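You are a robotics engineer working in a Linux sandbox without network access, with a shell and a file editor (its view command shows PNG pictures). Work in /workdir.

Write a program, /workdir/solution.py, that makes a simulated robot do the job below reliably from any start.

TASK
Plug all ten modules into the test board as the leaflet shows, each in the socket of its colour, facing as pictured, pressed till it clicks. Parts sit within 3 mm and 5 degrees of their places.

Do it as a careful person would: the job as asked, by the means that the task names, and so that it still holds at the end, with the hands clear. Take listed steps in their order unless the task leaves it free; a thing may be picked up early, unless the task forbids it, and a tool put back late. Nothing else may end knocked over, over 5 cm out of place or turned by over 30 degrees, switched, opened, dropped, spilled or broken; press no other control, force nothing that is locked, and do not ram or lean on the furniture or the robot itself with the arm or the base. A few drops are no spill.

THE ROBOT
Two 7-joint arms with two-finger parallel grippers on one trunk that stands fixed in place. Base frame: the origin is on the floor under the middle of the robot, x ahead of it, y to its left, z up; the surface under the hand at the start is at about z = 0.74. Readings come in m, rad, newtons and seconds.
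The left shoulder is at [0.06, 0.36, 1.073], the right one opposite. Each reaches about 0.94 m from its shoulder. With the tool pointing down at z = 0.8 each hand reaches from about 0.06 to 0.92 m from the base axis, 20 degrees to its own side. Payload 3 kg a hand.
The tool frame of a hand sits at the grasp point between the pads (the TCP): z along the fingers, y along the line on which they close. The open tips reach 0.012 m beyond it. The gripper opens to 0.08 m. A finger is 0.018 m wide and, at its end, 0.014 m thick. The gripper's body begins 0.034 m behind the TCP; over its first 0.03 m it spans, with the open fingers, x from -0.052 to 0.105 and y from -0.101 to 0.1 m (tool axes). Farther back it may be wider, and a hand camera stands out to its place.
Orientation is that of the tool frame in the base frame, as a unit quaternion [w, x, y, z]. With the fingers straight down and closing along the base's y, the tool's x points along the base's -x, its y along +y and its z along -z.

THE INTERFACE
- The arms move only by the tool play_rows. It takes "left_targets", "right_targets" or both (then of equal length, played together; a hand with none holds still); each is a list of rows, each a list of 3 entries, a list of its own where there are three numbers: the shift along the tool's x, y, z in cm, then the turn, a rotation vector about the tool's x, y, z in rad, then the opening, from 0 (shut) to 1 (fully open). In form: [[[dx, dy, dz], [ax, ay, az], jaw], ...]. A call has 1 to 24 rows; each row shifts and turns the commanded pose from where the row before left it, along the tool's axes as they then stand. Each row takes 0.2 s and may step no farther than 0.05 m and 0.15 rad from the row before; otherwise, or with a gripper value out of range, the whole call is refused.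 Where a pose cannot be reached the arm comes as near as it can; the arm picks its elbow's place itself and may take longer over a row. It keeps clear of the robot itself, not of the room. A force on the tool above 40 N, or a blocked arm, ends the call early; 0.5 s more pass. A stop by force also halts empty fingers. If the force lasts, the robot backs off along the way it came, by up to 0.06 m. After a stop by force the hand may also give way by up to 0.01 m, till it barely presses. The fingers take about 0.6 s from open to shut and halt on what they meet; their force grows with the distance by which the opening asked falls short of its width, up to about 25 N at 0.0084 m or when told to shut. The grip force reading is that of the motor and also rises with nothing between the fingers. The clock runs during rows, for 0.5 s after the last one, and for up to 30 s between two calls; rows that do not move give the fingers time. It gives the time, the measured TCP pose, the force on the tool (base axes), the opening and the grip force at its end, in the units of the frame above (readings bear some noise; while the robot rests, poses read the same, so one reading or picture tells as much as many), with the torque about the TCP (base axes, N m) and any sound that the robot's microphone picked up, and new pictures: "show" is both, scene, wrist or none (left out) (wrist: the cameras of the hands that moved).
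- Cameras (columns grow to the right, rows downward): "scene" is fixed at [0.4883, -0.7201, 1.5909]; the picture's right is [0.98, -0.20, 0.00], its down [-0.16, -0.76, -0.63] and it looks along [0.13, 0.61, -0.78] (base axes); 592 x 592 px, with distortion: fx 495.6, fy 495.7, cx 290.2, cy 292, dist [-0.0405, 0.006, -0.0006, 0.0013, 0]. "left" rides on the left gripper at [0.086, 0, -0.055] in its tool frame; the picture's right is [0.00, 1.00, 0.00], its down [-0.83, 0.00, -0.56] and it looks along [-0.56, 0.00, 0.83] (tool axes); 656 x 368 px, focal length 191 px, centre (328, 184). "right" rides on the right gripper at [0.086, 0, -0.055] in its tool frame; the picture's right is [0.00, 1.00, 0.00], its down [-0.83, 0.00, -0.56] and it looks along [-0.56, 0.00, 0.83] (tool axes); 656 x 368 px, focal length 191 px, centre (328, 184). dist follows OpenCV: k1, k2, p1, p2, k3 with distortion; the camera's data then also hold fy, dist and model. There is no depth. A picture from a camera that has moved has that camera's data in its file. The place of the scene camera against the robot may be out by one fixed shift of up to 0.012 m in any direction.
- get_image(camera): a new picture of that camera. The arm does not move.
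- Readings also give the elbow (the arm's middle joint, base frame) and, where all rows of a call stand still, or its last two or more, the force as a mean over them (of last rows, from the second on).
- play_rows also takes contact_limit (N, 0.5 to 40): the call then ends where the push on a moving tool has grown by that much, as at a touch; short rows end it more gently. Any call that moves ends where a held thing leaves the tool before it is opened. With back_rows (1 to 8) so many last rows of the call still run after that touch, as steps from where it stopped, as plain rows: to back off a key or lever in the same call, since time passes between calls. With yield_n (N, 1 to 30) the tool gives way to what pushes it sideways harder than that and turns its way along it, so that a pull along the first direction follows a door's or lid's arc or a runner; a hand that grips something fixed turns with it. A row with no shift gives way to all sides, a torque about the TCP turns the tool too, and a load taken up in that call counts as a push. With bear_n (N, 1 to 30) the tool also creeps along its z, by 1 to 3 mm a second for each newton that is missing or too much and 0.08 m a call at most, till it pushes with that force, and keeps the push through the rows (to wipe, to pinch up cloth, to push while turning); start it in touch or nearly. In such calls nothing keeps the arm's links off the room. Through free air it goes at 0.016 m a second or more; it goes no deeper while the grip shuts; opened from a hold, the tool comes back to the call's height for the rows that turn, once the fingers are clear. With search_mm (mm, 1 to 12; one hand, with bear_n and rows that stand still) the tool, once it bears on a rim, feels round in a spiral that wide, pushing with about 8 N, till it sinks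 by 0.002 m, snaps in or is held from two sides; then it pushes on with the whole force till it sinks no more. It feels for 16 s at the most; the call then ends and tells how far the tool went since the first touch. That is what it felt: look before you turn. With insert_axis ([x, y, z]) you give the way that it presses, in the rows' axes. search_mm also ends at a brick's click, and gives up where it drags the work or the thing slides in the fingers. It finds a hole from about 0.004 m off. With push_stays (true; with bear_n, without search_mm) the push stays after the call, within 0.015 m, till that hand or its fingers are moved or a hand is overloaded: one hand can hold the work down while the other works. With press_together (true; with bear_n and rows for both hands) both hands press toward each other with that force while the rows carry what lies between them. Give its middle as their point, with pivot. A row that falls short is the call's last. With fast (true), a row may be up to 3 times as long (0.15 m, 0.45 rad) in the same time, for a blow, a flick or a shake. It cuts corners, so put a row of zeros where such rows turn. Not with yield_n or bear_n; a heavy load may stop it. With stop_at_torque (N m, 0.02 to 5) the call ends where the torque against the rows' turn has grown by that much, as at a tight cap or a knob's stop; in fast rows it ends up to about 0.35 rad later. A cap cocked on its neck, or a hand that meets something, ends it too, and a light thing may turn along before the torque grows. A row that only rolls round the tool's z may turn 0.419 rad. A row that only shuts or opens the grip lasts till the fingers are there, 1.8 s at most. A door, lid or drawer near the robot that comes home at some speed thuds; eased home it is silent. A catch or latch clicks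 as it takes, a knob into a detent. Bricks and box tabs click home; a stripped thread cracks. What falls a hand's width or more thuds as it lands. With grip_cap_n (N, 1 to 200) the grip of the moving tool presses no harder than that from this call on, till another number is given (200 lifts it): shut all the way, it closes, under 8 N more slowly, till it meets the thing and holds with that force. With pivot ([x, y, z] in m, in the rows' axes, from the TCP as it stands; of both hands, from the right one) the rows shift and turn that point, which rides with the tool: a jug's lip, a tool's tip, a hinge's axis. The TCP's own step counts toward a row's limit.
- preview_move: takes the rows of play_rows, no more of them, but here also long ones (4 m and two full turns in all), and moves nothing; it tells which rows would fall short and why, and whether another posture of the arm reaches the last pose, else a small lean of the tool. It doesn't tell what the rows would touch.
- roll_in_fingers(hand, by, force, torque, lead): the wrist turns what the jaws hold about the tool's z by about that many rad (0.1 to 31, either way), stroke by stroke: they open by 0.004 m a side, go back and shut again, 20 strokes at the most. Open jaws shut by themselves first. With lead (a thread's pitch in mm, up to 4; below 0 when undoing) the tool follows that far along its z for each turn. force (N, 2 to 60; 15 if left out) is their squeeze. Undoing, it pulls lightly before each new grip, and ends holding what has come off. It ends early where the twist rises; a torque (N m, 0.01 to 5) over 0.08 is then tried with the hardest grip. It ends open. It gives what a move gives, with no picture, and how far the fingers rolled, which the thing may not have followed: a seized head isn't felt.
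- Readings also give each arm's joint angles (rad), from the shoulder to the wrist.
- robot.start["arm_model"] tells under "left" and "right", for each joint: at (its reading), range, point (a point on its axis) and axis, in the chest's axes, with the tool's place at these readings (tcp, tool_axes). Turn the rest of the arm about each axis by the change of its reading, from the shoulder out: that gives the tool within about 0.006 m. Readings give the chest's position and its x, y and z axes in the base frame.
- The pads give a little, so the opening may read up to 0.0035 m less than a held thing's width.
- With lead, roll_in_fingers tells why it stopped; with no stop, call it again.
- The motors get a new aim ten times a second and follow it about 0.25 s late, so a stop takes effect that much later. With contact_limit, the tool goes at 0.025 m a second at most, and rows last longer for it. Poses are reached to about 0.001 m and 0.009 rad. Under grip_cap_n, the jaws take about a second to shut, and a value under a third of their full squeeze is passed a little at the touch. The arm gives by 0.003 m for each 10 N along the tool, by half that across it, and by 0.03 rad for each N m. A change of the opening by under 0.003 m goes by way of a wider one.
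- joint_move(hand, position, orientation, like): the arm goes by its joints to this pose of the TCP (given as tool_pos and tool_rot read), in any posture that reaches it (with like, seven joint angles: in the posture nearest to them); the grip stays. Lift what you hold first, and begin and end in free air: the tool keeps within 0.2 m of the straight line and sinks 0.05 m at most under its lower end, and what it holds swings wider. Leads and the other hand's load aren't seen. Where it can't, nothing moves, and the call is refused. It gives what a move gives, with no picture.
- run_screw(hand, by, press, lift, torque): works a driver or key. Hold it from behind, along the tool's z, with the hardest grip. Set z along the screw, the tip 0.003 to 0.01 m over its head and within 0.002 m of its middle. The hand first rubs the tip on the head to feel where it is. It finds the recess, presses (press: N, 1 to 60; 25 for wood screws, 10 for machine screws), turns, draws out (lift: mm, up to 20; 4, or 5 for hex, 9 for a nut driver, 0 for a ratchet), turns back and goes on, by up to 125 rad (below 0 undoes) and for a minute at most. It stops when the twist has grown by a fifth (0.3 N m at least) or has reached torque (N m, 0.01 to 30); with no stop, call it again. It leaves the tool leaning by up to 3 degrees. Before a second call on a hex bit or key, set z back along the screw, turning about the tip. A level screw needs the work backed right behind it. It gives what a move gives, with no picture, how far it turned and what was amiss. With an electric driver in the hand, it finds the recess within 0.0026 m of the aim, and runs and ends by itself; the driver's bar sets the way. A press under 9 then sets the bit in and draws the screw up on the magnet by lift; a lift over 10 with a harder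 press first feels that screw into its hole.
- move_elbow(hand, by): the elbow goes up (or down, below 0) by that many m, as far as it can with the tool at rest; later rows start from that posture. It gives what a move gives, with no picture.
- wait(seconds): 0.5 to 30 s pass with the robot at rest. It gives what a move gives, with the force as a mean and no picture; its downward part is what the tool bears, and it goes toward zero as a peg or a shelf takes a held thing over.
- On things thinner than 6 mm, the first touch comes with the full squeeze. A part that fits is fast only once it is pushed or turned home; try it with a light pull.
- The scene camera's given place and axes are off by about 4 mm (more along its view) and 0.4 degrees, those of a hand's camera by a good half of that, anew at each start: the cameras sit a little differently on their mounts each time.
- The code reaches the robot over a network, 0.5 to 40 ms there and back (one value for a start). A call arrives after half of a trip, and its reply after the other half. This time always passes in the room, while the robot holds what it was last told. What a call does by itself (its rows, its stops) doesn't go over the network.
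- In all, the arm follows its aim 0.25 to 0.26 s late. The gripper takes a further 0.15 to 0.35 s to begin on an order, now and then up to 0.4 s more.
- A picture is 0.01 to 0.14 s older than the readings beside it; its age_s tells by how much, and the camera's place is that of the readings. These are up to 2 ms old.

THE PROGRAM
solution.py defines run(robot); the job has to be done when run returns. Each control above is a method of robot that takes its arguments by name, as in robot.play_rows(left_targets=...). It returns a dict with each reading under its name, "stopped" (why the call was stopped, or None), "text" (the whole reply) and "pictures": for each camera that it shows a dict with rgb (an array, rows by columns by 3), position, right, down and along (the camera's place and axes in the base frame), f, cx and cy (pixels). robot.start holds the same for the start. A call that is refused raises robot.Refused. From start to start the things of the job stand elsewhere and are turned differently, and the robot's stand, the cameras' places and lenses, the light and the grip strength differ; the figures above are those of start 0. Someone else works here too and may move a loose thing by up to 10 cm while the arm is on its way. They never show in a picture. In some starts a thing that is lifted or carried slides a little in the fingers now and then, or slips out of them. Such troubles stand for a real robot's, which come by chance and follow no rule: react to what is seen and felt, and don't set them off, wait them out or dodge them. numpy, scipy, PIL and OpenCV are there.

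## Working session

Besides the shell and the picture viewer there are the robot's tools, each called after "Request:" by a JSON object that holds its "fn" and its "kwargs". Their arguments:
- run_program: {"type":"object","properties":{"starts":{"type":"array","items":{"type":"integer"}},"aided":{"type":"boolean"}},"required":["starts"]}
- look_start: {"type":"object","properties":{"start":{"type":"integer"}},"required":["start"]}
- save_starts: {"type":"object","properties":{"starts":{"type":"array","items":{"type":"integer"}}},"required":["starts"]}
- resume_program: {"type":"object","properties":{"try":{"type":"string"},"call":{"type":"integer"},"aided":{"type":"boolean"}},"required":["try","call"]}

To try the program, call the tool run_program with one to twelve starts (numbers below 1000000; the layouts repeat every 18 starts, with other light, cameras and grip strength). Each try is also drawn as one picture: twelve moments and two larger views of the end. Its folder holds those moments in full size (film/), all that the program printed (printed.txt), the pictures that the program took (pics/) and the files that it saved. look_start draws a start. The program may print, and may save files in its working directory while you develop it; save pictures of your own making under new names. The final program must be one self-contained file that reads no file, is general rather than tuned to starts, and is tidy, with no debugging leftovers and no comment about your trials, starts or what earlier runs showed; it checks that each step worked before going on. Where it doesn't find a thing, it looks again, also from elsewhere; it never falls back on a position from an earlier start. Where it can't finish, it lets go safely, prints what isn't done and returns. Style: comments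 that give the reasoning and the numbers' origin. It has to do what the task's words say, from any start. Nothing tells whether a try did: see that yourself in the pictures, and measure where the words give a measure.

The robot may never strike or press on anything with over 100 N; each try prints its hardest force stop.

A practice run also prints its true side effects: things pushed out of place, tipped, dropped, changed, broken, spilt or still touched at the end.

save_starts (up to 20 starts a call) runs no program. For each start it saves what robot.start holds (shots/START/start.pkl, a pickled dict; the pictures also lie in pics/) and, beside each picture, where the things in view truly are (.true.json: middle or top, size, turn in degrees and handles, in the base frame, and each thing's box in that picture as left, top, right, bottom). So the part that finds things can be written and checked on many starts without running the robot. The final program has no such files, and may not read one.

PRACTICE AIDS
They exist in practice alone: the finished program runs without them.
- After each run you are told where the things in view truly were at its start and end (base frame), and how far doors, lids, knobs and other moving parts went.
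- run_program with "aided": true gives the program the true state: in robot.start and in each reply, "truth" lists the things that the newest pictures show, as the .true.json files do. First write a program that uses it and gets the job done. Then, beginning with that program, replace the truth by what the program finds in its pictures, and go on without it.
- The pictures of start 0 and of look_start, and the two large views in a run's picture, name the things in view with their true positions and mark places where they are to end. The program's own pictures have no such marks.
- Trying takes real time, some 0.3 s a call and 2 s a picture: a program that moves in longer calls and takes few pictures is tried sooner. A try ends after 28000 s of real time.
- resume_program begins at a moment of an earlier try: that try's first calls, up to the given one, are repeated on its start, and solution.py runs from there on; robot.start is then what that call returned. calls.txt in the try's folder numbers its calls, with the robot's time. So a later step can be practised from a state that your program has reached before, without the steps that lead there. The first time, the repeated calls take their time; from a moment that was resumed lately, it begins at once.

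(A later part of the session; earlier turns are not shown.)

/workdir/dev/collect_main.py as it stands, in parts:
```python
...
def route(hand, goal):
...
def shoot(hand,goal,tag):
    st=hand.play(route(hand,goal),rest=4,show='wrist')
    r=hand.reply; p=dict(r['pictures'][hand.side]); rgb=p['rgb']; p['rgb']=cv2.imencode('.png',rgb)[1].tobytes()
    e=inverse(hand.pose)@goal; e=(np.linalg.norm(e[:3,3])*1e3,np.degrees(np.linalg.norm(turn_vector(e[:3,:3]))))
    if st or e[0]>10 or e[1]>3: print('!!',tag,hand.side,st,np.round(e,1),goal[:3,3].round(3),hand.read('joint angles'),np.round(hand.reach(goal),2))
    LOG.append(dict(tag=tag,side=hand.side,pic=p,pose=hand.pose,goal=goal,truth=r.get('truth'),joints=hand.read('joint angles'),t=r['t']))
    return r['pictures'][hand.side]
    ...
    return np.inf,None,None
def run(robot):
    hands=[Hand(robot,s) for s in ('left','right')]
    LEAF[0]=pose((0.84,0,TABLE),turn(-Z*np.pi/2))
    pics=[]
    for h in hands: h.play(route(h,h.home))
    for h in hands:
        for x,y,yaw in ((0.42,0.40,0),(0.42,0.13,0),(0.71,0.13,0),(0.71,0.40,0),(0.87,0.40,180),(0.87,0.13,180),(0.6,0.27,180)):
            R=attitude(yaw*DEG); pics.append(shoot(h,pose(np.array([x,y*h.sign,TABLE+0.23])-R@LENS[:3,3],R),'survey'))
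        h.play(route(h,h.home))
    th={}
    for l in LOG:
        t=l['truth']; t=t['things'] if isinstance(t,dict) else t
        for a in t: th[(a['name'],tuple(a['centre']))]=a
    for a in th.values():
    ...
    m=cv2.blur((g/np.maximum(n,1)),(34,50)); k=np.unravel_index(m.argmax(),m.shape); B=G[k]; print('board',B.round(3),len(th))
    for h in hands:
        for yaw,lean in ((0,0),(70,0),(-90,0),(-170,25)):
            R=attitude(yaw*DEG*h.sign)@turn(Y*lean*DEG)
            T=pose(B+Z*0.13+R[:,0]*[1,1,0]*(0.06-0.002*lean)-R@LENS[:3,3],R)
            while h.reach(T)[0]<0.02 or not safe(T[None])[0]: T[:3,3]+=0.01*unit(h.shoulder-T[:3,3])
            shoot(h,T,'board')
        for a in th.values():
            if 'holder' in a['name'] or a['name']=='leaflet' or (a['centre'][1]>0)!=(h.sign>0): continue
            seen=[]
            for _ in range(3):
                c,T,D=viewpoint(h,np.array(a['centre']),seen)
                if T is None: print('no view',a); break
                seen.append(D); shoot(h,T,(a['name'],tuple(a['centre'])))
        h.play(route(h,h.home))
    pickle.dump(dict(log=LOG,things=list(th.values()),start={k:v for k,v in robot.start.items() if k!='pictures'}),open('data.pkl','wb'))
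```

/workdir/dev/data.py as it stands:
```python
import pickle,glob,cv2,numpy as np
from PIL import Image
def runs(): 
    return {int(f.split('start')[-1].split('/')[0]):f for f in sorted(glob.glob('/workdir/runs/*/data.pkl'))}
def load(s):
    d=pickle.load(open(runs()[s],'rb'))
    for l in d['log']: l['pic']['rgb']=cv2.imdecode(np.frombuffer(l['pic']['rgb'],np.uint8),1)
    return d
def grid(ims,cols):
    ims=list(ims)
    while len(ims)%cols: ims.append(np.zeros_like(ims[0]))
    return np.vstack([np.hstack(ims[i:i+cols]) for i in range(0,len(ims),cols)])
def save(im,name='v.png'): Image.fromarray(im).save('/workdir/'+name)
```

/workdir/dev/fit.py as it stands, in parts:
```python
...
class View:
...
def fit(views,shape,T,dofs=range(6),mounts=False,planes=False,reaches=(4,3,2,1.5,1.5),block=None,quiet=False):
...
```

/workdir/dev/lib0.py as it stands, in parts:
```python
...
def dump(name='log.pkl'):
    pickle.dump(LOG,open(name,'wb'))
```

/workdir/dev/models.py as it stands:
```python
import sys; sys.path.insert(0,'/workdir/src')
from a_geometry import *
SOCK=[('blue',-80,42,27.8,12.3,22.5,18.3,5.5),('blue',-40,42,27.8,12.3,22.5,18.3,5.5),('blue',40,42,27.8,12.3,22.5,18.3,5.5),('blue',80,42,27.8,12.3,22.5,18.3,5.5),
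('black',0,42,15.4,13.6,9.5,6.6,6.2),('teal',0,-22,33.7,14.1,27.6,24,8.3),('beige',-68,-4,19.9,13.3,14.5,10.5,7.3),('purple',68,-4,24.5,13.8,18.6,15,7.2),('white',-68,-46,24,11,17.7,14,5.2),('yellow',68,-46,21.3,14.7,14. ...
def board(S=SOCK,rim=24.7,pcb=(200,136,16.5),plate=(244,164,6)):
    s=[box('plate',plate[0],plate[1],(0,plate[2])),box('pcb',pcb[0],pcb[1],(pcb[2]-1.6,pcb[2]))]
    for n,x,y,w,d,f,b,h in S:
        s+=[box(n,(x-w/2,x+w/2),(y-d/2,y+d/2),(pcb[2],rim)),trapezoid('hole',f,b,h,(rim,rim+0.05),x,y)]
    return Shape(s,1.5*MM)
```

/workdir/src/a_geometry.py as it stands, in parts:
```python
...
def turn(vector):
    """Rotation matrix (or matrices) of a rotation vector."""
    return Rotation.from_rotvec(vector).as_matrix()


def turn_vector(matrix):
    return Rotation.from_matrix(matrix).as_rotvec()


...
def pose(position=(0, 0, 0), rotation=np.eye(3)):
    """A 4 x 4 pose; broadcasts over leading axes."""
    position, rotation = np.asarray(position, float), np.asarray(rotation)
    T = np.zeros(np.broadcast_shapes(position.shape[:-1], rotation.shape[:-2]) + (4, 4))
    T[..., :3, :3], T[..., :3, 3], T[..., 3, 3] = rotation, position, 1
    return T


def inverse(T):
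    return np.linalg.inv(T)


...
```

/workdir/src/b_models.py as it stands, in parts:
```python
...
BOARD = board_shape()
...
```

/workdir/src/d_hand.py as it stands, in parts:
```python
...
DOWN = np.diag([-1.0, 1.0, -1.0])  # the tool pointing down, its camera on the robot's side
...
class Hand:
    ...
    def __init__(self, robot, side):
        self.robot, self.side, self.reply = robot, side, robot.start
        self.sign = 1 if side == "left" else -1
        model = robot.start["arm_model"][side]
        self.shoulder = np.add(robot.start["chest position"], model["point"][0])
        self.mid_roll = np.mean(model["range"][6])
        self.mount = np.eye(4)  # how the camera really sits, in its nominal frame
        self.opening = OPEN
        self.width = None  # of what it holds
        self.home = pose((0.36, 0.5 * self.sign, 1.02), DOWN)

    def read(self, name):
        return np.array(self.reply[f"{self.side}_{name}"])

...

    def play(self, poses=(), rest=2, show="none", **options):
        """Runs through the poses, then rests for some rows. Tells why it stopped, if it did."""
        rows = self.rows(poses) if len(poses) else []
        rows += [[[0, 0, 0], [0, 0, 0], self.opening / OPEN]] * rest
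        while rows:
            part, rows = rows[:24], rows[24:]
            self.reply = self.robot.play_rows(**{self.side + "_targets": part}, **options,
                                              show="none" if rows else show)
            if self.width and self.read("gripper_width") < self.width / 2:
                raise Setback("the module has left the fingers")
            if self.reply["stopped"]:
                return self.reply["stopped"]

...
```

View /workdir/v.png

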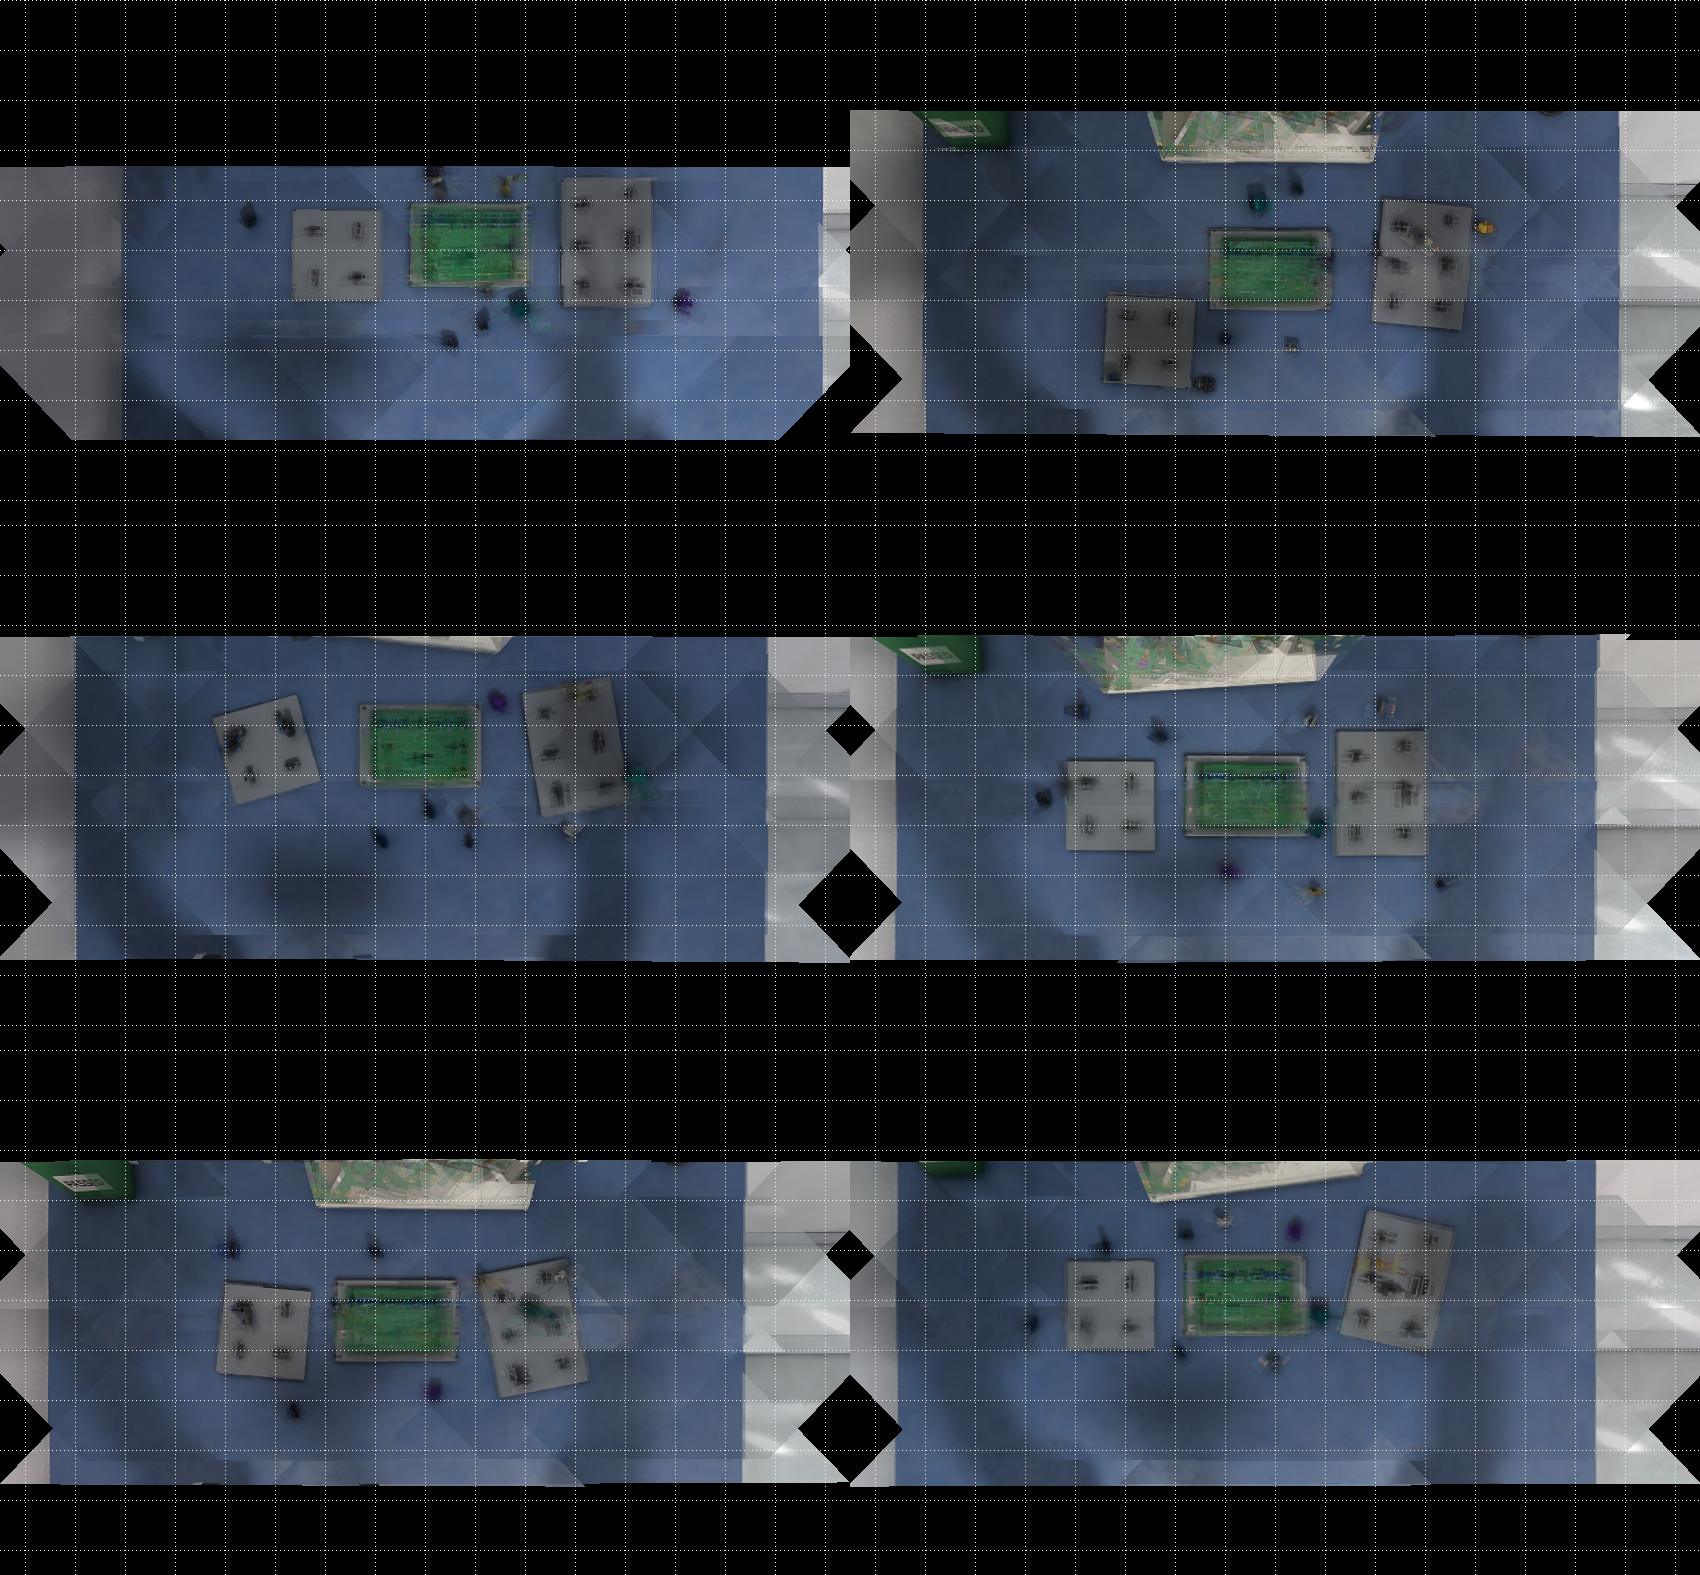

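```bash
cd /workdir
python3 - <<'E'
import re
p='src/d_hand.py'; s=open(p).read()
s=s.replace("pose((0.36, 0.5 * self.sign, 1.02), DOWN)","pose((0.44, 0.42 * self.sign, 1.04), DOWN)")
s=s.replace('''    def play(self, poses=(), rest=2, show="none", **options):''','''    def play(self, poses=(), rest=2, **options):''')
s=s.replace('''**options,
                                              show="none" if rows else show)''','''**options)''')
open(p,'w').write(s)
p='dev/collect_main.py'; s=open(p).read()
s=s.replace("rest=4,show='wrist')","rest=3)").replace("r=hand.reply; p=dict","r=dict(hand.reply); r.update(hand.robot.get_image(camera=hand.side)); p=dict")
s=s.replace("if 'holder' in a['name'] or a['name']=='leaflet' or","if max(a['size'])>0.05 or")
s=s.replace("        h.play(route(h,h.home))\n","        h.play(route(h,h.home)); reset(h)\n")
s=s.replace("def run(robot):","""def reset(h):
    j=h.read('joint angles')
    if abs(j[2])>0.4:
        try:
            h.reply=h.robot.joint_move(hand=h.side,position=h.home[:3,3].tolist(),orientation=[0,0,1,0],like=[0,0,0,2.4,0,0.8,0]); print('reset',j,h.read('joint angles'),h.reply['stopped'])
        except h.robot.Refused as e: print('refused',j,e)
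def run(robot):""").replace("if st or e[0]>10","if st or e[0]>17")
open(p,'w').write(s)
E
cat src/a_geometry.py src/b_models.py src/d_hand.py dev/collect_main.py > solution.py; python3 -c "import solution"
```

```text
(no output)
```

Request:
{"fn": "run_program", "kwargs": {"starts": [118,119,120,121,122,123,125,126,127,133,142], "aided": true}}

```text
start 118: the program ran to its end; ended at 292 s after 131 calls; force stops 0; side effects: none; picture: runs/012_start118/film.png
truly, at the start (base frame, m): blue speed module middle [0.733, 0.17, 0.764], turned -34.0 degrees; blue speed module middle [0.851, -0.034, 0.758], turned -57.0 degrees; blue speed module middle [0.822, 0.354, 0.758], turned -88.0 degrees; blue speed module middle [0.833, 0.018, 0.758], turned 33.0 degrees; teal flight module middle [0.425, -0.266, 0.754], turned -114.0 degrees; beige satellite module middle [0.632, -0.081, 0.757], turned -173.0 degrees; white radio module middle [0.633, -0.413, 0.758], turned -107.0 degrees; purple video module middle [0.927, -0.323, 0.752], turned -132.0 degrees; black filter module middle [0.608, -0.147, 0.747], turned -46.0 degrees; yellow power plug middle [0.753, -0.219, 0.752], turned -82.0 degrees; speed module holder middle [0.728, 0.194, 0.748], turned -86.0 degrees; module holder middle [0.713, -0.271, 0.748], turned -89.0 degrees
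truly, at the end (base frame, m): blue speed module middle [0.733, 0.17, 0.764], turned -34.0 degrees; blue speed module middle [0.851, -0.034, 0.758], turned -57.0 degrees; blue speed module middle [0.822, 0.354, 0.758], turned -88.0 degrees; blue speed module middle [0.833, 0.018, 0.758], turned 33.0 degrees; teal flight module middle [0.425, -0.266, 0.754], turned -114.0 degrees; beige satellite module middle [0.632, -0.081, 0.757], turned -173.0 degrees; white radio module middle [0.633, -0.413, 0.758], turned -107.0 degrees; purple video module middle [0.927, -0.323, 0.752], turned -132.0 degrees; black filter module middle [0.608, -0.147, 0.747], turned -46.0 degrees; yellow power plug middle [0.731, -0.295, 0.752], turned -83.0 degrees; module holder middle [0.713, -0.271, 0.748], turned -89.0 degrees
reset [-0.89  -0.607  0.698  2.609  0.435  1.059 -0.508] [-0.136 -0.464 -0.019  2.627 -0.009  0.979 -0.145] None
reset [-1.117 -0.749  0.895  2.588  0.618  1.162 -0.651] [-0.14  -0.466 -0.016  2.627 -0.012  0.981 -0.148] None
board [ 0.712 -0.04   0.756] 15
reset [-1.019 -0.681  0.813  2.601  0.539  1.112 -0.592] [-0.14  -0.466 -0.017  2.628 -0.009  0.979 -0.152] None

start 119: the program ran to its end; ended at 306 s after 135 calls; force stops 0; side effects: none; picture: runs/012_start119/film.png
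truly, at the start (base frame, m): blue speed module middle [0.766, 0.186, 0.746], turned 75.0 degrees; blue speed module middle [0.795, 0.3, 0.758], turned 144.0 degrees; blue speed module middle [0.786, 0.369, 0.758], turned -109.0 degrees; blue speed module middle [0.506, 0.357, 0.758], turned 90.0 degrees; teal flight module middle [0.478, 0.028, 0.754], turned 130.0 degrees; beige satellite module middle [0.375, 0.041, 0.751], turned -47.0 degrees; white radio module middle [0.567, 0.153, 0.758], turned -133.0 degrees; purple video module middle [0.553, 0.021, 0.752], turned -72.0 degrees; black filter module middle [0.741, -0.22, 0.764], turned 88.0 degrees; yellow power plug middle [0.478, 0.15, 0.758], turned -77.0 degrees; speed module holder middle [0.64, 0.377, 0.748], turned -90.0 degrees; module holder middle [0.694, -0.19, 0.748], turned -88.0 degrees; leaflet middle [0.945, 0.218, 0.873], turned -89.0 degrees
truly, at the end (base frame, m): blue speed module middle [0.766, 0.186, 0.746], turned 75.0 degrees; blue speed module middle [0.795, 0.3, 0.758], turned 144.0 degrees; blue speed module middle [0.786, 0.369, 0.758], turned -109.0 degrees; blue speed module middle [0.506, 0.357, 0.758], turned 90.0 degrees; teal flight module middle [0.478, 0.028, 0.754], turned 130.0 degrees; beige satellite module middle [0.375, 0.041, 0.751], turned -47.0 degrees; white radio module middle [0.567, 0.153, 0.758], turned -133.0 degrees; purple video module middle [0.553, 0.021, 0.752], turned -72.0 degrees; black filter module middle [0.741, -0.22, 0.764], turned 88.0 degrees; yellow power plug middle [0.478, 0.15, 0.758], turned -77.0 degrees; speed module holder middle [0.64, 0.377, 0.748], turned -90.0 degrees
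reset [-1.121 -0.761  0.897  2.595  0.623  1.164 -0.663] [-0.14  -0.468 -0.017  2.632 -0.005  0.974 -0.148] None
reset [-0.915 -0.618  0.721  2.606  0.45   1.072 -0.518] [-0.138 -0.464 -0.019  2.627 -0.009  0.977 -0.148] None
board [0.66  0.112 0.756] 15
reset [-0.614 -0.506  0.438  2.615  0.25   1.007 -0.368] [-0.134 -0.468 -0.023  2.63  -0.012  0.979 -0.147] None

start 120: the program ran to its end; ended at 275 s after 129 calls; force stops 0; side effects: none; picture: runs/012_start120/film.png
truly, at the start (base frame, m): blue speed module middle [0.811, 0.014, 0.758], turned 133.0 degrees; blue speed module middle [0.451, -0.05, 0.758], turned 59.0 degrees; blue speed module middle [0.751, 0.192, 0.764], turned 145.0 degrees; blue speed module middle [0.607, 0.127, 0.758], turned 110.0 degrees; teal flight module middle [0.522, -0.211, 0.754], turned 124.0 degrees; beige satellite module middle [0.407, -0.212, 0.751], turned 89.0 degrees; white radio module middle [0.482, -0.427, 0.758], turned 141.0 degrees; purple video module middle [0.637, -0.172, 0.754], turned -108.0 degrees; black filter module middle [0.667, -0.296, 0.764], turned 141.0 degrees; yellow power plug middle [0.495, -0.298, 0.758], turned 123.0 degrees; module holder middle [0.697, -0.311, 0.748], turned -86.0 degrees; speed module holder middle [0.679, 0.258, 0.748], turned -92.0 degrees
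truly, at the end (base frame, m): blue speed module middle [0.811, 0.014, 0.758], turned 133.0 degrees; blue speed module middle [0.451, -0.05, 0.758], turned 59.0 degrees; blue speed module middle [0.751, 0.192, 0.764], turned 145.0 degrees; blue speed module middle [0.607, 0.127, 0.758], turned 110.0 degrees; teal flight module middle [0.522, -0.211, 0.754], turned 124.0 degrees; beige satellite module middle [0.407, -0.212, 0.751], turned 89.0 degrees; white radio module middle [0.482, -0.427, 0.758], turned 141.0 degrees; purple video module middle [0.637, -0.172, 0.754], turned -108.0 degrees; black filter module middle [0.667, -0.296, 0.764], turned 141.0 degrees; yellow power plug middle [0.495, -0.298, 0.758], turned 123.0 degrees; module holder middle [0.697, -0.311, 0.748], turned -86.0 degrees; speed module holder middle [0.679, 0.258, 0.748], turned -92.0 degrees
reset [-0.984 -0.649  0.784  2.601  0.501  1.089 -0.562] [-0.136 -0.466 -0.019  2.628 -0.009  0.977 -0.152] None
reset [-1.112 -0.735  0.888  2.59   0.606  1.148 -0.651] [-0.136 -0.468 -0.021  2.628 -0.009  0.979 -0.148] None
board [ 0.66  -0.04   0.756] 15
reset [-0.667 -0.527  0.492  2.625  0.288  1.004 -0.394] [-0.14  -0.469 -0.017  2.632 -0.009  0.972 -0.147] None

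start 121: the program ran to its end; ended at 284 s after 130 calls; force stops 0; side effects: none; picture: runs/012_start121/film.png
truly, at the start (base frame, m): blue speed module middle [0.594, -0.079, 0.758], turned 57.0 degrees; blue speed module middle [0.858, -0.078, 0.758], turned -118.0 degrees; blue speed module middle [0.861, 0.086, 0.758], turned 111.0 degrees; blue speed module middle [0.479, 0.042, 0.758], turned 23.0 degrees; teal flight module middle [0.526, -0.176, 0.754], turned -86.0 degrees; beige satellite module middle [0.735, -0.358, 0.757], turned 58.0 degrees; white radio module middle [0.643, -0.256, 0.758], turned -139.0 degrees; purple video module middle [0.862, -0.291, 0.752], turned -95.0 degrees; black filter module middle [0.801, -0.097, 0.751], turned -89.0 degrees; yellow power plug middle [0.632, -0.083, 0.765], turned -173.0 degrees; speed module holder middle [0.69, 0.177, 0.748], turned -90.0 degrees; module holder middle [0.69, -0.401, 0.748], turned -101.0 degrees
truly, at the end (base frame, m): blue speed module middle [0.594, -0.079, 0.758], turned 57.0 degrees; blue speed module middle [0.858, -0.078, 0.758], turned -118.0 degrees; blue speed module middle [0.861, 0.086, 0.758], turned 111.0 degrees; blue speed module middle [0.479, 0.042, 0.758], turned 23.0 degrees; teal flight module middle [0.526, -0.176, 0.754], turned -86.0 degrees; beige satellite module middle [0.729, -0.448, 0.757], turned 56.0 degrees; white radio module middle [0.643, -0.256, 0.758], turned -139.0 degrees; purple video module middle [0.862, -0.291, 0.752], turned -95.0 degrees; black filter module middle [0.801, -0.097, 0.751], turned -89.0 degrees; yellow power plug middle [0.632, -0.083, 0.765], turned -173.0 degrees; module holder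 middle [0.69, -0.401, 0.748], turned -101.0 degrees
reset [-1.087 -0.717  0.871  2.592  0.586  1.134 -0.632] [-0.134 -0.466 -0.021  2.628 -0.01   0.977 -0.152] None
reset [-1.112 -0.752  0.888  2.594  0.618  1.154 -0.654] [-0.136 -0.466 -0.023  2.627 -0.009  0.981 -0.147] None
board [ 0.712 -0.088  0.756] 15
reset [-0.684 -0.524  0.51   2.611  0.29   1.016 -0.389] [-0.14  -0.468 -0.017  2.63  -0.007  0.976 -0.15 ] None

start 122: the program ran to its end; ended at 298 s after 132 calls; force stops 0; side effects: none; picture: runs/012_start122/film.png
truly, at the start (base frame, m): blue speed module middle [0.831, 0.178, 0.758], turned 55.0 degrees; blue speed module middle [0.607, 0.396, 0.764], turned 159.0 degrees; blue speed module middle [0.872, 0.276, 0.758], turned -113.0 degrees; blue speed module middle [0.576, -0.061, 0.758], turned 135.0 degrees; teal flight module middle [0.791, -0.381, 0.754], turned -163.0 degrees; beige satellite module middle [0.81, -0.029, 0.751], turned 136.0 degrees; white radio module middle [0.853, -0.383, 0.758], turned 4.0 degrees; purple video module middle [0.725, -0.434, 0.752], turned 102.0 degrees; black filter module middle [0.646, -0.231, 0.764], turned 30.0 degrees; yellow power plug middle [0.85, -0.105, 0.758], turned 112.0 degrees; speed module holder middle [0.645, 0.281, 0.748], turned -119.0 degrees; module holder middle [0.693, -0.244, 0.748], turned -83.0 degrees
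truly, at the end (base frame, m): blue speed module middle [0.831, 0.178, 0.758], turned 55.0 degrees; blue speed module middle [0.607, 0.396, 0.764], turned 159.0 degrees; blue speed module middle [0.872, 0.276, 0.758], turned -113.0 degrees; blue speed module middle [0.576, -0.061, 0.758], turned 135.0 degrees; teal flight module middle [0.791, -0.381, 0.754], turned -163.0 degrees; beige satellite module middle [0.81, -0.029, 0.751], turned 136.0 degrees; white radio module middle [0.853, -0.383, 0.758], turned 4.0 degrees; purple video module middle [0.725, -0.434, 0.752], turned 102.0 degrees; black filter module middle [0.646, -0.231, 0.764], turned 30.0 degrees; yellow power plug middle [0.85, -0.105, 0.758], turned 112.0 degrees; speed module holder middle [0.645, 0.281, 0.748], turned -119.0 degrees; module holder middle [0.693, -0.244, 0.748], turned -83.0 degrees
reset [-0.99  -0.674  0.789  2.611  0.52   1.094 -0.574] [-0.133 -0.468 -0.024  2.63  -0.01   0.974 -0.15 ] None
reset [-1.108 -0.735  0.883  2.585  0.599  1.155 -0.641] [-0.138 -0.466 -0.021  2.628 -0.009  0.977 -0.15 ] None
board [0.716 0.012 0.756] 15
reset [-0.653 -0.52   0.478  2.621  0.278  1.007 -0.382] [-0.14  -0.469 -0.016  2.63  -0.01   0.977 -0.147] None

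start 123: the program ran to its end; ended at 281 s after 128 calls; force stops 0; side effects: none; picture: runs/012_start123/film.png
truly, at the start (base frame, m): blue speed module middle [0.796, 0.005, 0.758], turned -37.0 degrees; blue speed module middle [0.665, 0.067, 0.746], turned -163.0 degrees; blue speed module middle [0.614, 0.311, 0.758], turned 178.0 degrees; blue speed module middle [0.687, 0.178, 0.764], turned -171.0 degrees; teal flight module middle [0.566, -0.16, 0.757], turned -159.0 degrees; beige satellite module middle [0.773, -0.265, 0.751], turned -45.0 degrees; white radio module middle [0.89, -0.374, 0.758], turned 95.0 degrees; purple video module middle [0.716, -0.342, 0.758], turned -92.0 degrees; black filter module middle [0.679, -0.299, 0.766], turned 83.0 degrees; yellow power plug middle [0.585, -0.484, 0.758], turned -80.0 degrees; speed module holder middle [0.64, 0.178, 0.748], turned -90.0 degrees; module holder middle [0.598, -0.34, 0.748], turned -97.0 degrees; leaflet middle [0.971, 0.021, 0.873], turned -83.0 degrees
truly, at the end (base frame, m): blue speed module middle [0.796, 0.005, 0.758], turned -37.0 degrees; blue speed module middle [0.665, 0.067, 0.746], turned -163.0 degrees; blue speed module middle [0.614, 0.311, 0.758], turned 178.0 degrees; blue speed module middle [0.687, 0.178, 0.764], turned -171.0 degrees; teal flight module middle [0.566, -0.16, 0.757], turned -159.0 degrees; beige satellite module middle [0.773, -0.265, 0.751], turned -45.0 degrees; white radio module middle [0.89, -0.374, 0.758], turned 95.0 degrees; purple video module middle [0.716, -0.342, 0.758], turned -92.0 degrees; black filter module middle [0.679, -0.299, 0.766], turned 83.0 degrees; yellow power plug middle [0.585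, -0.484, 0.758], turned -80.0 degrees; module holder middle [0.598, -0.34, 0.748], turned -97.0 degrees; speed module holder middle [0.64, 0.178, 0.748], turned -90.0 degrees
reset [-0.939 -0.623  0.744  2.601  0.468  1.08  -0.536] [-0.138 -0.466 -0.019  2.628 -0.01   0.977 -0.147] None
reset [-1.127 -0.771  0.904  2.594  0.639  1.171 -0.667] [-0.14  -0.464 -0.016  2.625 -0.009  0.983 -0.147] None
board [ 0.664 -0.088  0.756] 15

start 125: the program ran to its end; ended at 301 s after 133 calls; force stops 0; side effects: none; picture: runs/012_start125/film.png
truly, at the start (base frame, m): blue speed module middle [0.584, 0.488, 0.758], turned -19.0 degrees; blue speed module middle [0.773, 0.089, 0.758], turned -139.0 degrees; blue speed module middle [0.715, 0.408, 0.764], turned 136.0 degrees; blue speed module middle [0.554, 0.232, 0.758], turned 150.0 degrees; teal flight module middle [0.66, -0.173, 0.76], turned -64.0 degrees; beige satellite module middle [0.648, -0.385, 0.751], turned -54.0 degrees; white radio module middle [0.603, -0.051, 0.764], turned 0.0 degrees; purple video module middle [0.875, -0.245, 0.752], turned 123.0 degrees; black filter module middle [0.751, -0.177, 0.764], turned 50.0 degrees; yellow power plug middle [0.439, -0.045, 0.758], turned 135.0 degrees; module holder middle [0.628, -0.193, 0.748], turned -88.0 degrees; speed module holder middle [0.693, 0.322, 0.748], turned -89.0 degrees
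truly, at the end (base frame, m): blue speed module middle [0.773, 0.089, 0.758], turned -139.0 degrees; blue speed module middle [0.715, 0.408, 0.764], turned 136.0 degrees; blue speed module middle [0.554, 0.232, 0.758], turned 150.0 degrees; teal flight module middle [0.66, -0.173, 0.76], turned -64.0 degrees; beige satellite module middle [0.648, -0.385, 0.751], turned -54.0 degrees; white radio module middle [0.603, -0.051, 0.764], turned 0.0 degrees; purple video module middle [0.875, -0.245, 0.752], turned 123.0 degrees; black filter module middle [0.751, -0.177, 0.764], turned 50.0 degrees; yellow power plug middle [0.439, -0.045, 0.758], turned 135.0 degrees; speed module holder middle [0.693, 0.322, 0.748], turned -89.0 degrees; module holder middle [0.628, -0.193, 0.748], turned -88.0 degrees
reset [-1.098 -0.728  0.88   2.59   0.6    1.141 -0.637] [-0.138 -0.469 -0.019  2.634 -0.01   0.972 -0.147] None
reset [-1.035 -0.677  0.826  2.597  0.541  1.11  -0.597] [-0.136 -0.466 -0.021  2.628 -0.01   0.979 -0.145] None
board [0.66  0.06  0.756] 15
reset [-0.744 -0.541  0.562  2.611  0.333  1.026 -0.428] [-0.138 -0.466 -0.021  2.628 -0.005  0.977 -0.154] None

start 126: the program ran to its end; ended at 295 s after 134 calls; force stops 0; side effects: none; picture: runs/012_start126/film.png
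truly, at the start (base frame, m): blue speed module middle [0.754, 0.345, 0.758], turned 143.0 degrees; blue speed module middle [0.51, -0.053, 0.758], turned 80.0 degrees; blue speed module middle [0.55, -0.118, 0.758], turned -43.0 degrees; blue speed module middle [0.85, -0.015, 0.746], turned 99.0 degrees; teal flight module middle [0.582, -0.19, 0.754], turned 22.0 degrees; beige satellite module middle [0.808, -0.035, 0.753], turned -61.0 degrees; white radio module middle [0.618, -0.125, 0.758], turned -90.0 degrees; purple video module middle [0.594, -0.51, 0.752], turned -25.0 degrees; black filter module middle [0.913, -0.347, 0.758], turned 171.0 degrees; yellow power plug middle [0.821, -0.163, 0.75], turned 175.0 degrees; module holder middle [0.715, -0.36, 0.748], turned -90.0 degrees; speed module holder middle [0.69, 0.177, 0.748], turned -90.0 degrees
truly, at the end (base frame, m): blue speed module middle [0.754, 0.345, 0.758], turned 143.0 degrees; blue speed module middle [0.51, -0.053, 0.758], turned 80.0 degrees; blue speed module middle [0.55, -0.118, 0.758], turned -43.0 degrees; blue speed module middle [0.85, -0.015, 0.746], turned 99.0 degrees; teal flight module middle [0.582, -0.19, 0.754], turned 22.0 degrees; beige satellite module middle [0.808, -0.035, 0.753], turned -61.0 degrees; white radio module middle [0.618, -0.125, 0.758], turned -90.0 degrees; purple video module middle [0.594, -0.51, 0.752], turned -25.0 degrees; black filter module middle [0.913, -0.347, 0.758], turned 171.0 degrees; yellow power plug middle [0.821, -0.163, 0.75], turned 175.0 degrees; module holder middle [0.715, -0.36, 0.748], turned -90.0 degrees
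reset [-1.023 -0.67   0.817  2.595  0.529  1.107 -0.581] [-0.14  -0.464 -0.017  2.625 -0.009  0.983 -0.15 ] None
reset [-1.169 -0.785  0.93   2.587  0.661  1.185 -0.691] [-0.136 -0.466 -0.019  2.627 -0.01   0.981 -0.148] None
board [ 0.712 -0.092  0.756] 15
reset [-0.634 -0.517  0.456  2.623  0.269  1.002 -0.379] [-0.134 -0.464 -0.021  2.625 -0.012  0.983 -0.148] None
reset [-0.853 -0.583  0.667  2.602  0.396  1.058 -0.476] [-0.14  -0.468 -0.016  2.628 -0.01   0.979 -0.147] None

start 127: the program ran to its end; ended at 284 s after 130 calls; force stops 0; side effects: none; picture: runs/012_start127/film.png
truly, at the start (base frame, m): blue speed module middle [0.577, 0.089, 0.758], turned -2.0 degrees; blue speed module middle [0.521, 0.417, 0.758], turned -165.0 degrees; blue speed module middle [0.587, 0.247, 0.758], turned -13.0 degrees; blue speed module middle [0.615, 0.148, 0.75], turned -50.0 degrees; teal flight module middle [0.58, -0.203, 0.76], turned 82.0 degrees; beige satellite module middle [0.844, 0.042, 0.751], turned -160.0 degrees; white radio module middle [0.807, -0.059, 0.758], turned -4.0 degrees; purple video module middle [0.523, 0.146, 0.752], turned 175.0 degrees; black filter module middle [0.834, -0.187, 0.758], turned 137.0 degrees; yellow power plug middle [0.518, -0.034, 0.758], turned -135.0 degrees; speed module holder middle [0.69, 0.377, 0.748], turned -90.0 degrees; module holder middle [0.636, -0.184, 0.748], turned -78.0 degrees
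truly, at the end (base frame, m): blue speed module middle [0.577, 0.089, 0.758], turned -2.0 degrees; blue speed module middle [0.521, 0.417, 0.758], turned -165.0 degrees; blue speed module middle [0.587, 0.247, 0.758], turned -13.0 degrees; blue speed module middle [0.586, 0.197, 0.746], turned -35.0 degrees; teal flight module middle [0.58, -0.203, 0.76], turned 82.0 degrees; beige satellite module middle [0.844, 0.042, 0.751], turned -160.0 degrees; white radio module middle [0.807, -0.059, 0.758], turned -4.0 degrees; purple video module middle [0.523, 0.146, 0.752], turned 175.0 degrees; black filter module middle [0.834, -0.187, 0.758], turned 137.0 degrees; yellow power plug middle [0.518, -0.034, 0.758], turned -135.0 degrees; speed module holder middle [0.69, 0.377, 0.748], turned -90.0 degrees; module holder middle [0.636, -0.184, 0.748], turned -78.0 degrees
reset [-1.084 -0.712  0.866  2.592  0.583  1.131 -0.632] [-0.133 -0.466 -0.026  2.628 -0.009  0.977 -0.152] None
reset [-1.044 -0.681  0.831  2.594  0.548  1.112 -0.607] [-0.14  -0.464 -0.016  2.627 -0.014  0.981 -0.147] None
board [0.712 0.112 0.756] 15
reset [-0.768 -0.565  0.592  2.62   0.349  1.028 -0.436] [-0.134 -0.466 -0.021  2.628 -0.014  0.979 -0.147] None

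start 133: the program ran to its end; ended at 283 s after 129 calls; force stops 0; side effects: none; picture: runs/012_start133/film.png
truly, at the start (base frame, m): blue speed module middle [0.448, -0.022, 0.758], turned 103.0 degrees; blue speed module middle [0.822, -0.096, 0.758], turned 84.0 degrees; blue speed module middle [0.505, 0.023, 0.758], turned 38.0 degrees; blue speed module middle [0.458, 0.229, 0.758], turned 91.0 degrees; teal flight module middle [0.507, -0.334, 0.754], turned 23.0 degrees; beige satellite module middle [0.828, -0.148, 0.751], turned -54.0 degrees; white radio module middle [0.709, 0.044, 0.749], turned 7.0 degrees; purple video module middle [0.534, -0.174, 0.752], turned -153.0 degrees; black filter module middle [0.609, -0.398, 0.764], turned -84.0 degrees; yellow power plug middle [0.794, -0.245, 0.758], turned -87.0 degrees; speed module holder middle [0.64, 0.177, 0.748], turned -90.0 degrees; module holder middle [0.666, -0.363, 0.748], turned -89.0 degrees
truly, at the end (base frame, m): blue speed module middle [0.448, -0.022, 0.758], turned 103.0 degrees; blue speed module middle [0.822, -0.096, 0.758], turned 84.0 degrees; blue speed module middle [0.505, 0.023, 0.758], turned 38.0 degrees; teal flight module middle [0.507, -0.334, 0.754], turned 23.0 degrees; beige satellite module middle [0.828, -0.148, 0.751], turned -54.0 degrees; white radio module middle [0.709, 0.044, 0.749], turned 7.0 degrees; purple video module middle [0.534, -0.174, 0.752], turned -153.0 degrees; black filter module middle [0.609, -0.398, 0.764], turned -84.0 degrees; yellow power plug middle [0.794, -0.245, 0.758], turned -87.0 degrees; module holder middle [0.666, -0.363, 0.748], turned -89.0 degrees; speed module holder middle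 [0.64, 0.177, 0.748], turned -90.0 degrees
reset [-0.761 -0.562  0.581  2.618  0.353  1.037 -0.442] [-0.134 -0.468 -0.023  2.628 -0.01   0.976 -0.148] None
reset [-1.175 -0.787  0.939  2.581  0.663  1.182 -0.696] [-0.136 -0.466 -0.023  2.627 -0.009  0.979 -0.147] None
board [ 0.66  -0.088  0.756] 15
reset [ 0.262 -0.513 -0.405  2.628 -0.232  1.004  0.033] [-0.138 -0.464 -0.021  2.625 -0.009  0.983 -0.148] None

start 142: the program ran to its end; ended at 295 s after 132 calls; force stops 0; side effects: none; picture: runs/012_start142/film.png
truly, at the start (base frame, m): blue speed module middle [0.701, 0.308, 0.764], turned -92.0 degrees; blue speed module middle [0.433, 0.179, 0.758], turned 22.0 degrees; blue speed module middle [0.543, 0.265, 0.758], turned 95.0 degrees; blue speed module middle [0.54, 0.173, 0.758], turned 92.0 degrees; teal flight module middle [0.438, -0.134, 0.754], turned 121.0 degrees; beige satellite module middle [0.405, -0.23, 0.751], turned -51.0 degrees; white radio module middle [0.945, -0.271, 0.758], turned -13.0 degrees; purple video module middle [0.724, -0.134, 0.752], turned -168.0 degrees; black filter module middle [0.681, -0.352, 0.764], turned 66.0 degrees; yellow power plug middle [0.514, -0.049, 0.758], turned -12.0 degrees; module holder middle [0.674, -0.277, 0.748], turned -91.0 degrees; speed module holder middle [0.704, 0.256, 0.748], turned -77.0 degrees
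truly, at the end (base frame, m): blue speed module middle [0.701, 0.308, 0.764], turned -92.0 degrees; blue speed module middle [0.433, 0.179, 0.758], turned 22.0 degrees; blue speed module middle [0.543, 0.265, 0.758], turned 95.0 degrees; blue speed module middle [0.54, 0.173, 0.758], turned 92.0 degrees; teal flight module middle [0.482, -0.073, 0.754], turned 114.0 degrees; beige satellite module middle [0.405, -0.23, 0.751], turned -51.0 degrees; white radio module middle [0.945, -0.271, 0.758], turned -13.0 degrees; purple video module middle [0.724, -0.134, 0.752], turned -168.0 degrees; black filter module middle [0.681, -0.352, 0.764], turned 66.0 degrees; yellow power plug middle [0.514, -0.049, 0.758], turned -12.0 degrees; module holder middle [0.674, -0.277, 0.748], turned -91.0 degrees; speed module holder middle [0.704, 0.256, 0.748], turned -77.0 degrees
reset [-1.056 -0.696  0.846  2.595  0.565  1.119 -0.607] [-0.138 -0.468 -0.019  2.628 -0.009  0.977 -0.147] None
reset [-1.089 -0.724  0.871  2.592  0.593  1.141 -0.637] [-0.138 -0.464 -0.019  2.627 -0.01   0.983 -0.148] None
board [0.66  0.012 0.756] 15
reset [-0.869 -0.604  0.679  2.616  0.424  1.051 -0.503] [-0.138 -0.468 -0.019  2.63  -0.007  0.976 -0.15 ] None
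```

```bash
cd /workdir/dev; cat > label.py <<'E'
# fits board + mounts + upright modules (from truth) and stores them in lab.pkl
import sys; sys.path.insert(0,'/workdir')
from fit import View,fit,mprint,measure
from data import *
import types
ns={}; exec(open('../src/a_geometry.py').read()+open('../src/b_models.py').read(),ns); globals().update(ns)
out={}
for s in runs():
    d=load(s); m={'left':np.eye(4),'right':np.eye(4)}
    for l in d['log']: l['v']=View(l['pic'],l['side'],m)
    b=[t for t in d['things'] if t['name']=='green stock bin'][0]['centre']
    T=pose((b[0]-0.32,b[1]-0.58,0.74),turn(-Z*np.pi/2)); T0=T
    bv=[l['v'] for l in d['log'] if l['tag']=='board']
    T=fit(bv,BOARD,T,dofs=(0,1,5),mounts=True,reaches=(8,6,5,4,3,3,2,2,1.5),quiet=True)
    e=inverse(T0)@T
    t=f"{s} board {(e[:3,3]*1e3).round(2)[:2]} {np.degrees(turn_vector(e[:3,:3]))[2].round(2)} "+' '.join(f"{(M[:3,3]*1e3).round(1)}{np.degrees(turn_vector(M[:3,:3])).round(1)}" for M in m.values())
    print(t,flush=True)
    out[s]=dict(board=T,mount=m)
pickle.dump(out,open('lab.pkl','wb'))
E
time python3 label.py
```

```text
108 board [-0.97 -0.11] -0.21 [-1.2  1.5  0.3][0.7 0.3 0.2] [0.1 0.2 3.1][0.2 0.2 0.4]
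109 board [ 0.02 -0.26] 0.23 [-0.4  0.1 -1.4][-0.1 -0.1 -0. ] [ 0.6 -0.6  0.2][-0.1 -0.1 -0.1]
124 board [0.74 0.92] 0.02 [ 1.7 -0.2  1.9][ 0.1 -0.1 -0.1] [ 0.2 -0.6  3.1][ 0.2 -0.1 -0. ]
110 board [-0.23  0.49] -0.24 [-0.1 -1.8 -3.5][-0.2 -0.2  0. ] [-0.5  0.1  1.7][ 0.2 -0.  -0.2]
111 board [-0.43  0.96] 0.43 [-0.8 -0.7  0.8][-0.1  0.3 -0.4] [ 0.8 -3.8  0.7][-0.1  0.1 -0.4]
112 board [-0.65  0.28] -0.92 [ 2.3  1.9 -3.4][ 0.  -0.5  0.5] [ 1.1 -2.  -4. ][-0.1 -0.2  0.8]
113 board [-0.23 -0.01] 0.29 [-1.2  1.   1.7][-0.   0.3 -0.4] [-0.3 -0.8  3.6][-0.2  0.2  0.2]
114 board [0.18 0.59] 0.08 [ 0.9 -2.5  2. ][-0.1  0.  -0.3] [-0.3 -1.3 -7.2][-0.4  0.  -0.1]
116 board [0.13 0.67] 0.3 [-0.5  1.6  1.4][-0.4  0.1 -0.3] [-1.1  0.7  1. ][-0.   0.4 -0.1]
117 board [0.09 0.08] 0.26 [-1.8 -0.   0. ][ 0.1  0.2 -0. ] [-1.1  3.7  5.8][ 0.   0.2 -0.4]
118 board [ 0.59 -0.12] -0.81 [1.4 1.2 0. ][ 0.  -0.4  0.6] [ 1.1  0.4 -2.5][-0.2 -0.4  0.7]
119 board [-0.49 -0.21] 0.42 [-1.6 -2.6 -1.2][-0.5  0.2 -0.4] [ 0.9  0.2 -1.8][-0.3  0.3 -0.3]
120 board [ 0.32 -0.21] 0.03 [-1.9  0.   2.2][-0.   0.1  0.1] [-1.2 -3.3 -2.3][-0.  -0.1 -0.1]
121 board [-0.32 -0.53] -1.34 [ 0.4 -0.6  4.7][-0.3 -0.6  1.1] [0.3 1.6 3.1][ 0.2 -0.7  1.1]
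122 board [1.09 0.2 ] 0.18 [ 0.1  0.9 -0.8][-0.1 -0.1 -0.3] [0.4 2.3 0.2][-0.1 -0.2 -0. ]
123 board [0.43 0.85] -0.02 [ 2.9  0.1 -2.2][-0.1 -0.3  0.2] [-0.1  0.  -1.4][ 0.1  0.  -0.1]
125 board [-0.35  0.3 ] -0.17 [ 0.6 -1.3 -0.4][0.1 0.1 0.2] [-1.4 -1.5 -0.8][-0.5  0.2 -0. ]
126 board [ 0.28 -0.08] -0.63 [ 2.1  1.1 -2.5][-0.4 -0.2  0.6] [-0.1 -0.6 -1.8][-0.2 -0.2  0.5]
127 board [1.03 0.04] 1.35 [-1.8  0.3  2.2][-0.4  0.6 -1.2] [-3.   2.1 -0.2][-0.   1.3 -1.3]
133 board [0.1  0.07] 0.26 [-2.9  0.3 -0.8][ 0.2  0.2 -0.3] [-0.4  1.4  5.4][ 0.1  0.1 -0.1]
142 board [-0.57 -0.67] -0.45 [1.2 0.1 2.8][-0.6 -0.6  0.5] [ 0.2  0.6 -1.4][-0.1 -0.2  0.3]
real	0m23.771s
user	0m36.718s
sys	0m0.454s
```

```bash
cd /workdir/dev; sed -i "s/    e=inverse(T0)@T/    bv=[l['v'] for l in d['log'] if l['tag'] in ('board','survey')]\n    T=fit(bv,BOARD,T,dofs=(0,1,5),mounts=True,reaches=(5,4,3,3,2,2,1.5,1.5),quiet=True)\n    e=inverse(T0)@T/" label.py; time python3 label.py
```

```text
108 board [-0.98 -0.2 ] -0.09 [-0.6  0.9  0.2][0.4 0.1 0.1] [0.1 0.4 3.1][0.3 0.2 0.3]
109 board [ 0.18 -0.27] -0.02 [-0.   0.1 -1.3][-0.1 -0.3  0.1] [ 0.6 -0.7 -1.6][-0.1 -0.1  0.1]
124 board [-0.29  1.09] -0.02 [ 1.7 -0.   2.8][ 0.1 -0.  -0.1] [ 0.3 -1.5  3.3][-0.2 -0.2  0. ]
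110 board [-0.26  0.5 ] -0.09 [-0.1 -1.8 -3.5][-0.2 -0.1 -0.1] [-0.2  0.1  1.4][ 0.2 -0.1 -0.2]
111 board [-0.47  0.83] 0.04 [-0.6 -0.8  0.3][-0.2  0.1 -0. ] [ 1.  -3.6  0.8][ 0.1 -0.   0. ]
112 board [-0.68  0.28] -0.14 [ 1.8  1.5 -3.6][-0.1 -0.2 -0.2] [ 0.7 -1.8 -4.5][ 0.  -0.   0.1]
113 board [-0.35 -0.19] -0.03 [-1.1  1.   1.4][-0.1  0.2 -0. ] [-0.1 -0.4  2.7][-0.   0.   0.4]
114 board [0.12 0.57] -0.05 [ 1.1 -2.7  1.9][-0.2 -0.  -0.2] [-0.6 -0.6 -7.1][-0.1  0.1  0.1]
116 board [0.46 0.55] 0.0 [-0.1  2.2  1.2][-0.1 -0.1 -0.1] [-0.9  0.6  0.8][-0.1  0.3  0.2]
117 board [ 0.45 -0.11] -0.04 [-1.6 -0.1 -0.5][0.1 0.1 0.2] [-0.8  4.2  4.9][ 0.2  0.  -0.2]
118 board [ 0.91 -0.26] 0.03 [ 0.8  1.4 -0.9][ 0.1 -0.  -0.1] [ 0.9 -0.1 -2.8][-0.4 -0.2 -0.1]
119 board [-0.53  0.  ] -0.1 [-1.3 -2.5 -1.2][-0.5  0.1  0.1] [ 1.9  1.4 -2.4][ 0.1 -0.1  0.3]
120 board [ 1.05 -0.48] -0.05 [-1.9  0.2  1.5][0.1 0.1 0.1] [-1.1 -3.4 -3.4][-0.1 -0.1 -0.1]
121 board [-0.13 -0.46] -0.13 [-1.5 -0.8  4.5][-0.3  0.2  0.2] [-0.6  1.5  3.1][ 0.1 -0.1 -0. ]
122 board [ 0.25 -0.03] -0.01 [ 0.2  1.2 -1.8][ 0.  -0.1 -0.1] [ 0.4  2.1 -0.5][-0.1 -0.2  0.1]
123 board [0.42 0.93] 0.05 [ 2.5  0.2 -2.2][-0.1 -0.1 -0. ] [ 0.1  0.3 -1.3][ 0.2 -0.  -0.2]
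125 board [-0.3   0.34] -0.09 [ 0.4 -1.2 -0.4][0.1 0.2 0.1] [-0.5 -1.2 -1.1][-0.4 -0.1 -0. ]
126 board [ 0.47 -0.15] 0.01 [ 1.2  1.3 -3.4][-0.3  0.2 -0. ] [-0.3 -0.8 -1.9][-0.3  0.  -0.1]
127 board [0.97 0.05] 0.11 [-0.7  1.1  2.2][-0.1  0.1 -0.1] [-1.2  1.7 -1.1][-0.1  0.5 -0.4]
133 board [ 0.74 -0.13] -0.03 [-2.8  0.3 -1.3][ 0.2  0.1 -0.1] [0.3 1.6 4.4][ 0.2 -0.1  0.1]
142 board [-0.47 -0.56] -0.15 [0.2 0.4 2.9][-0.5 -0.3  0.5] [-0.   0.8 -1.3][ 0. -0. -0.]
real	0m48.116s
user	1m29.822s
sys	0m0.425s
```

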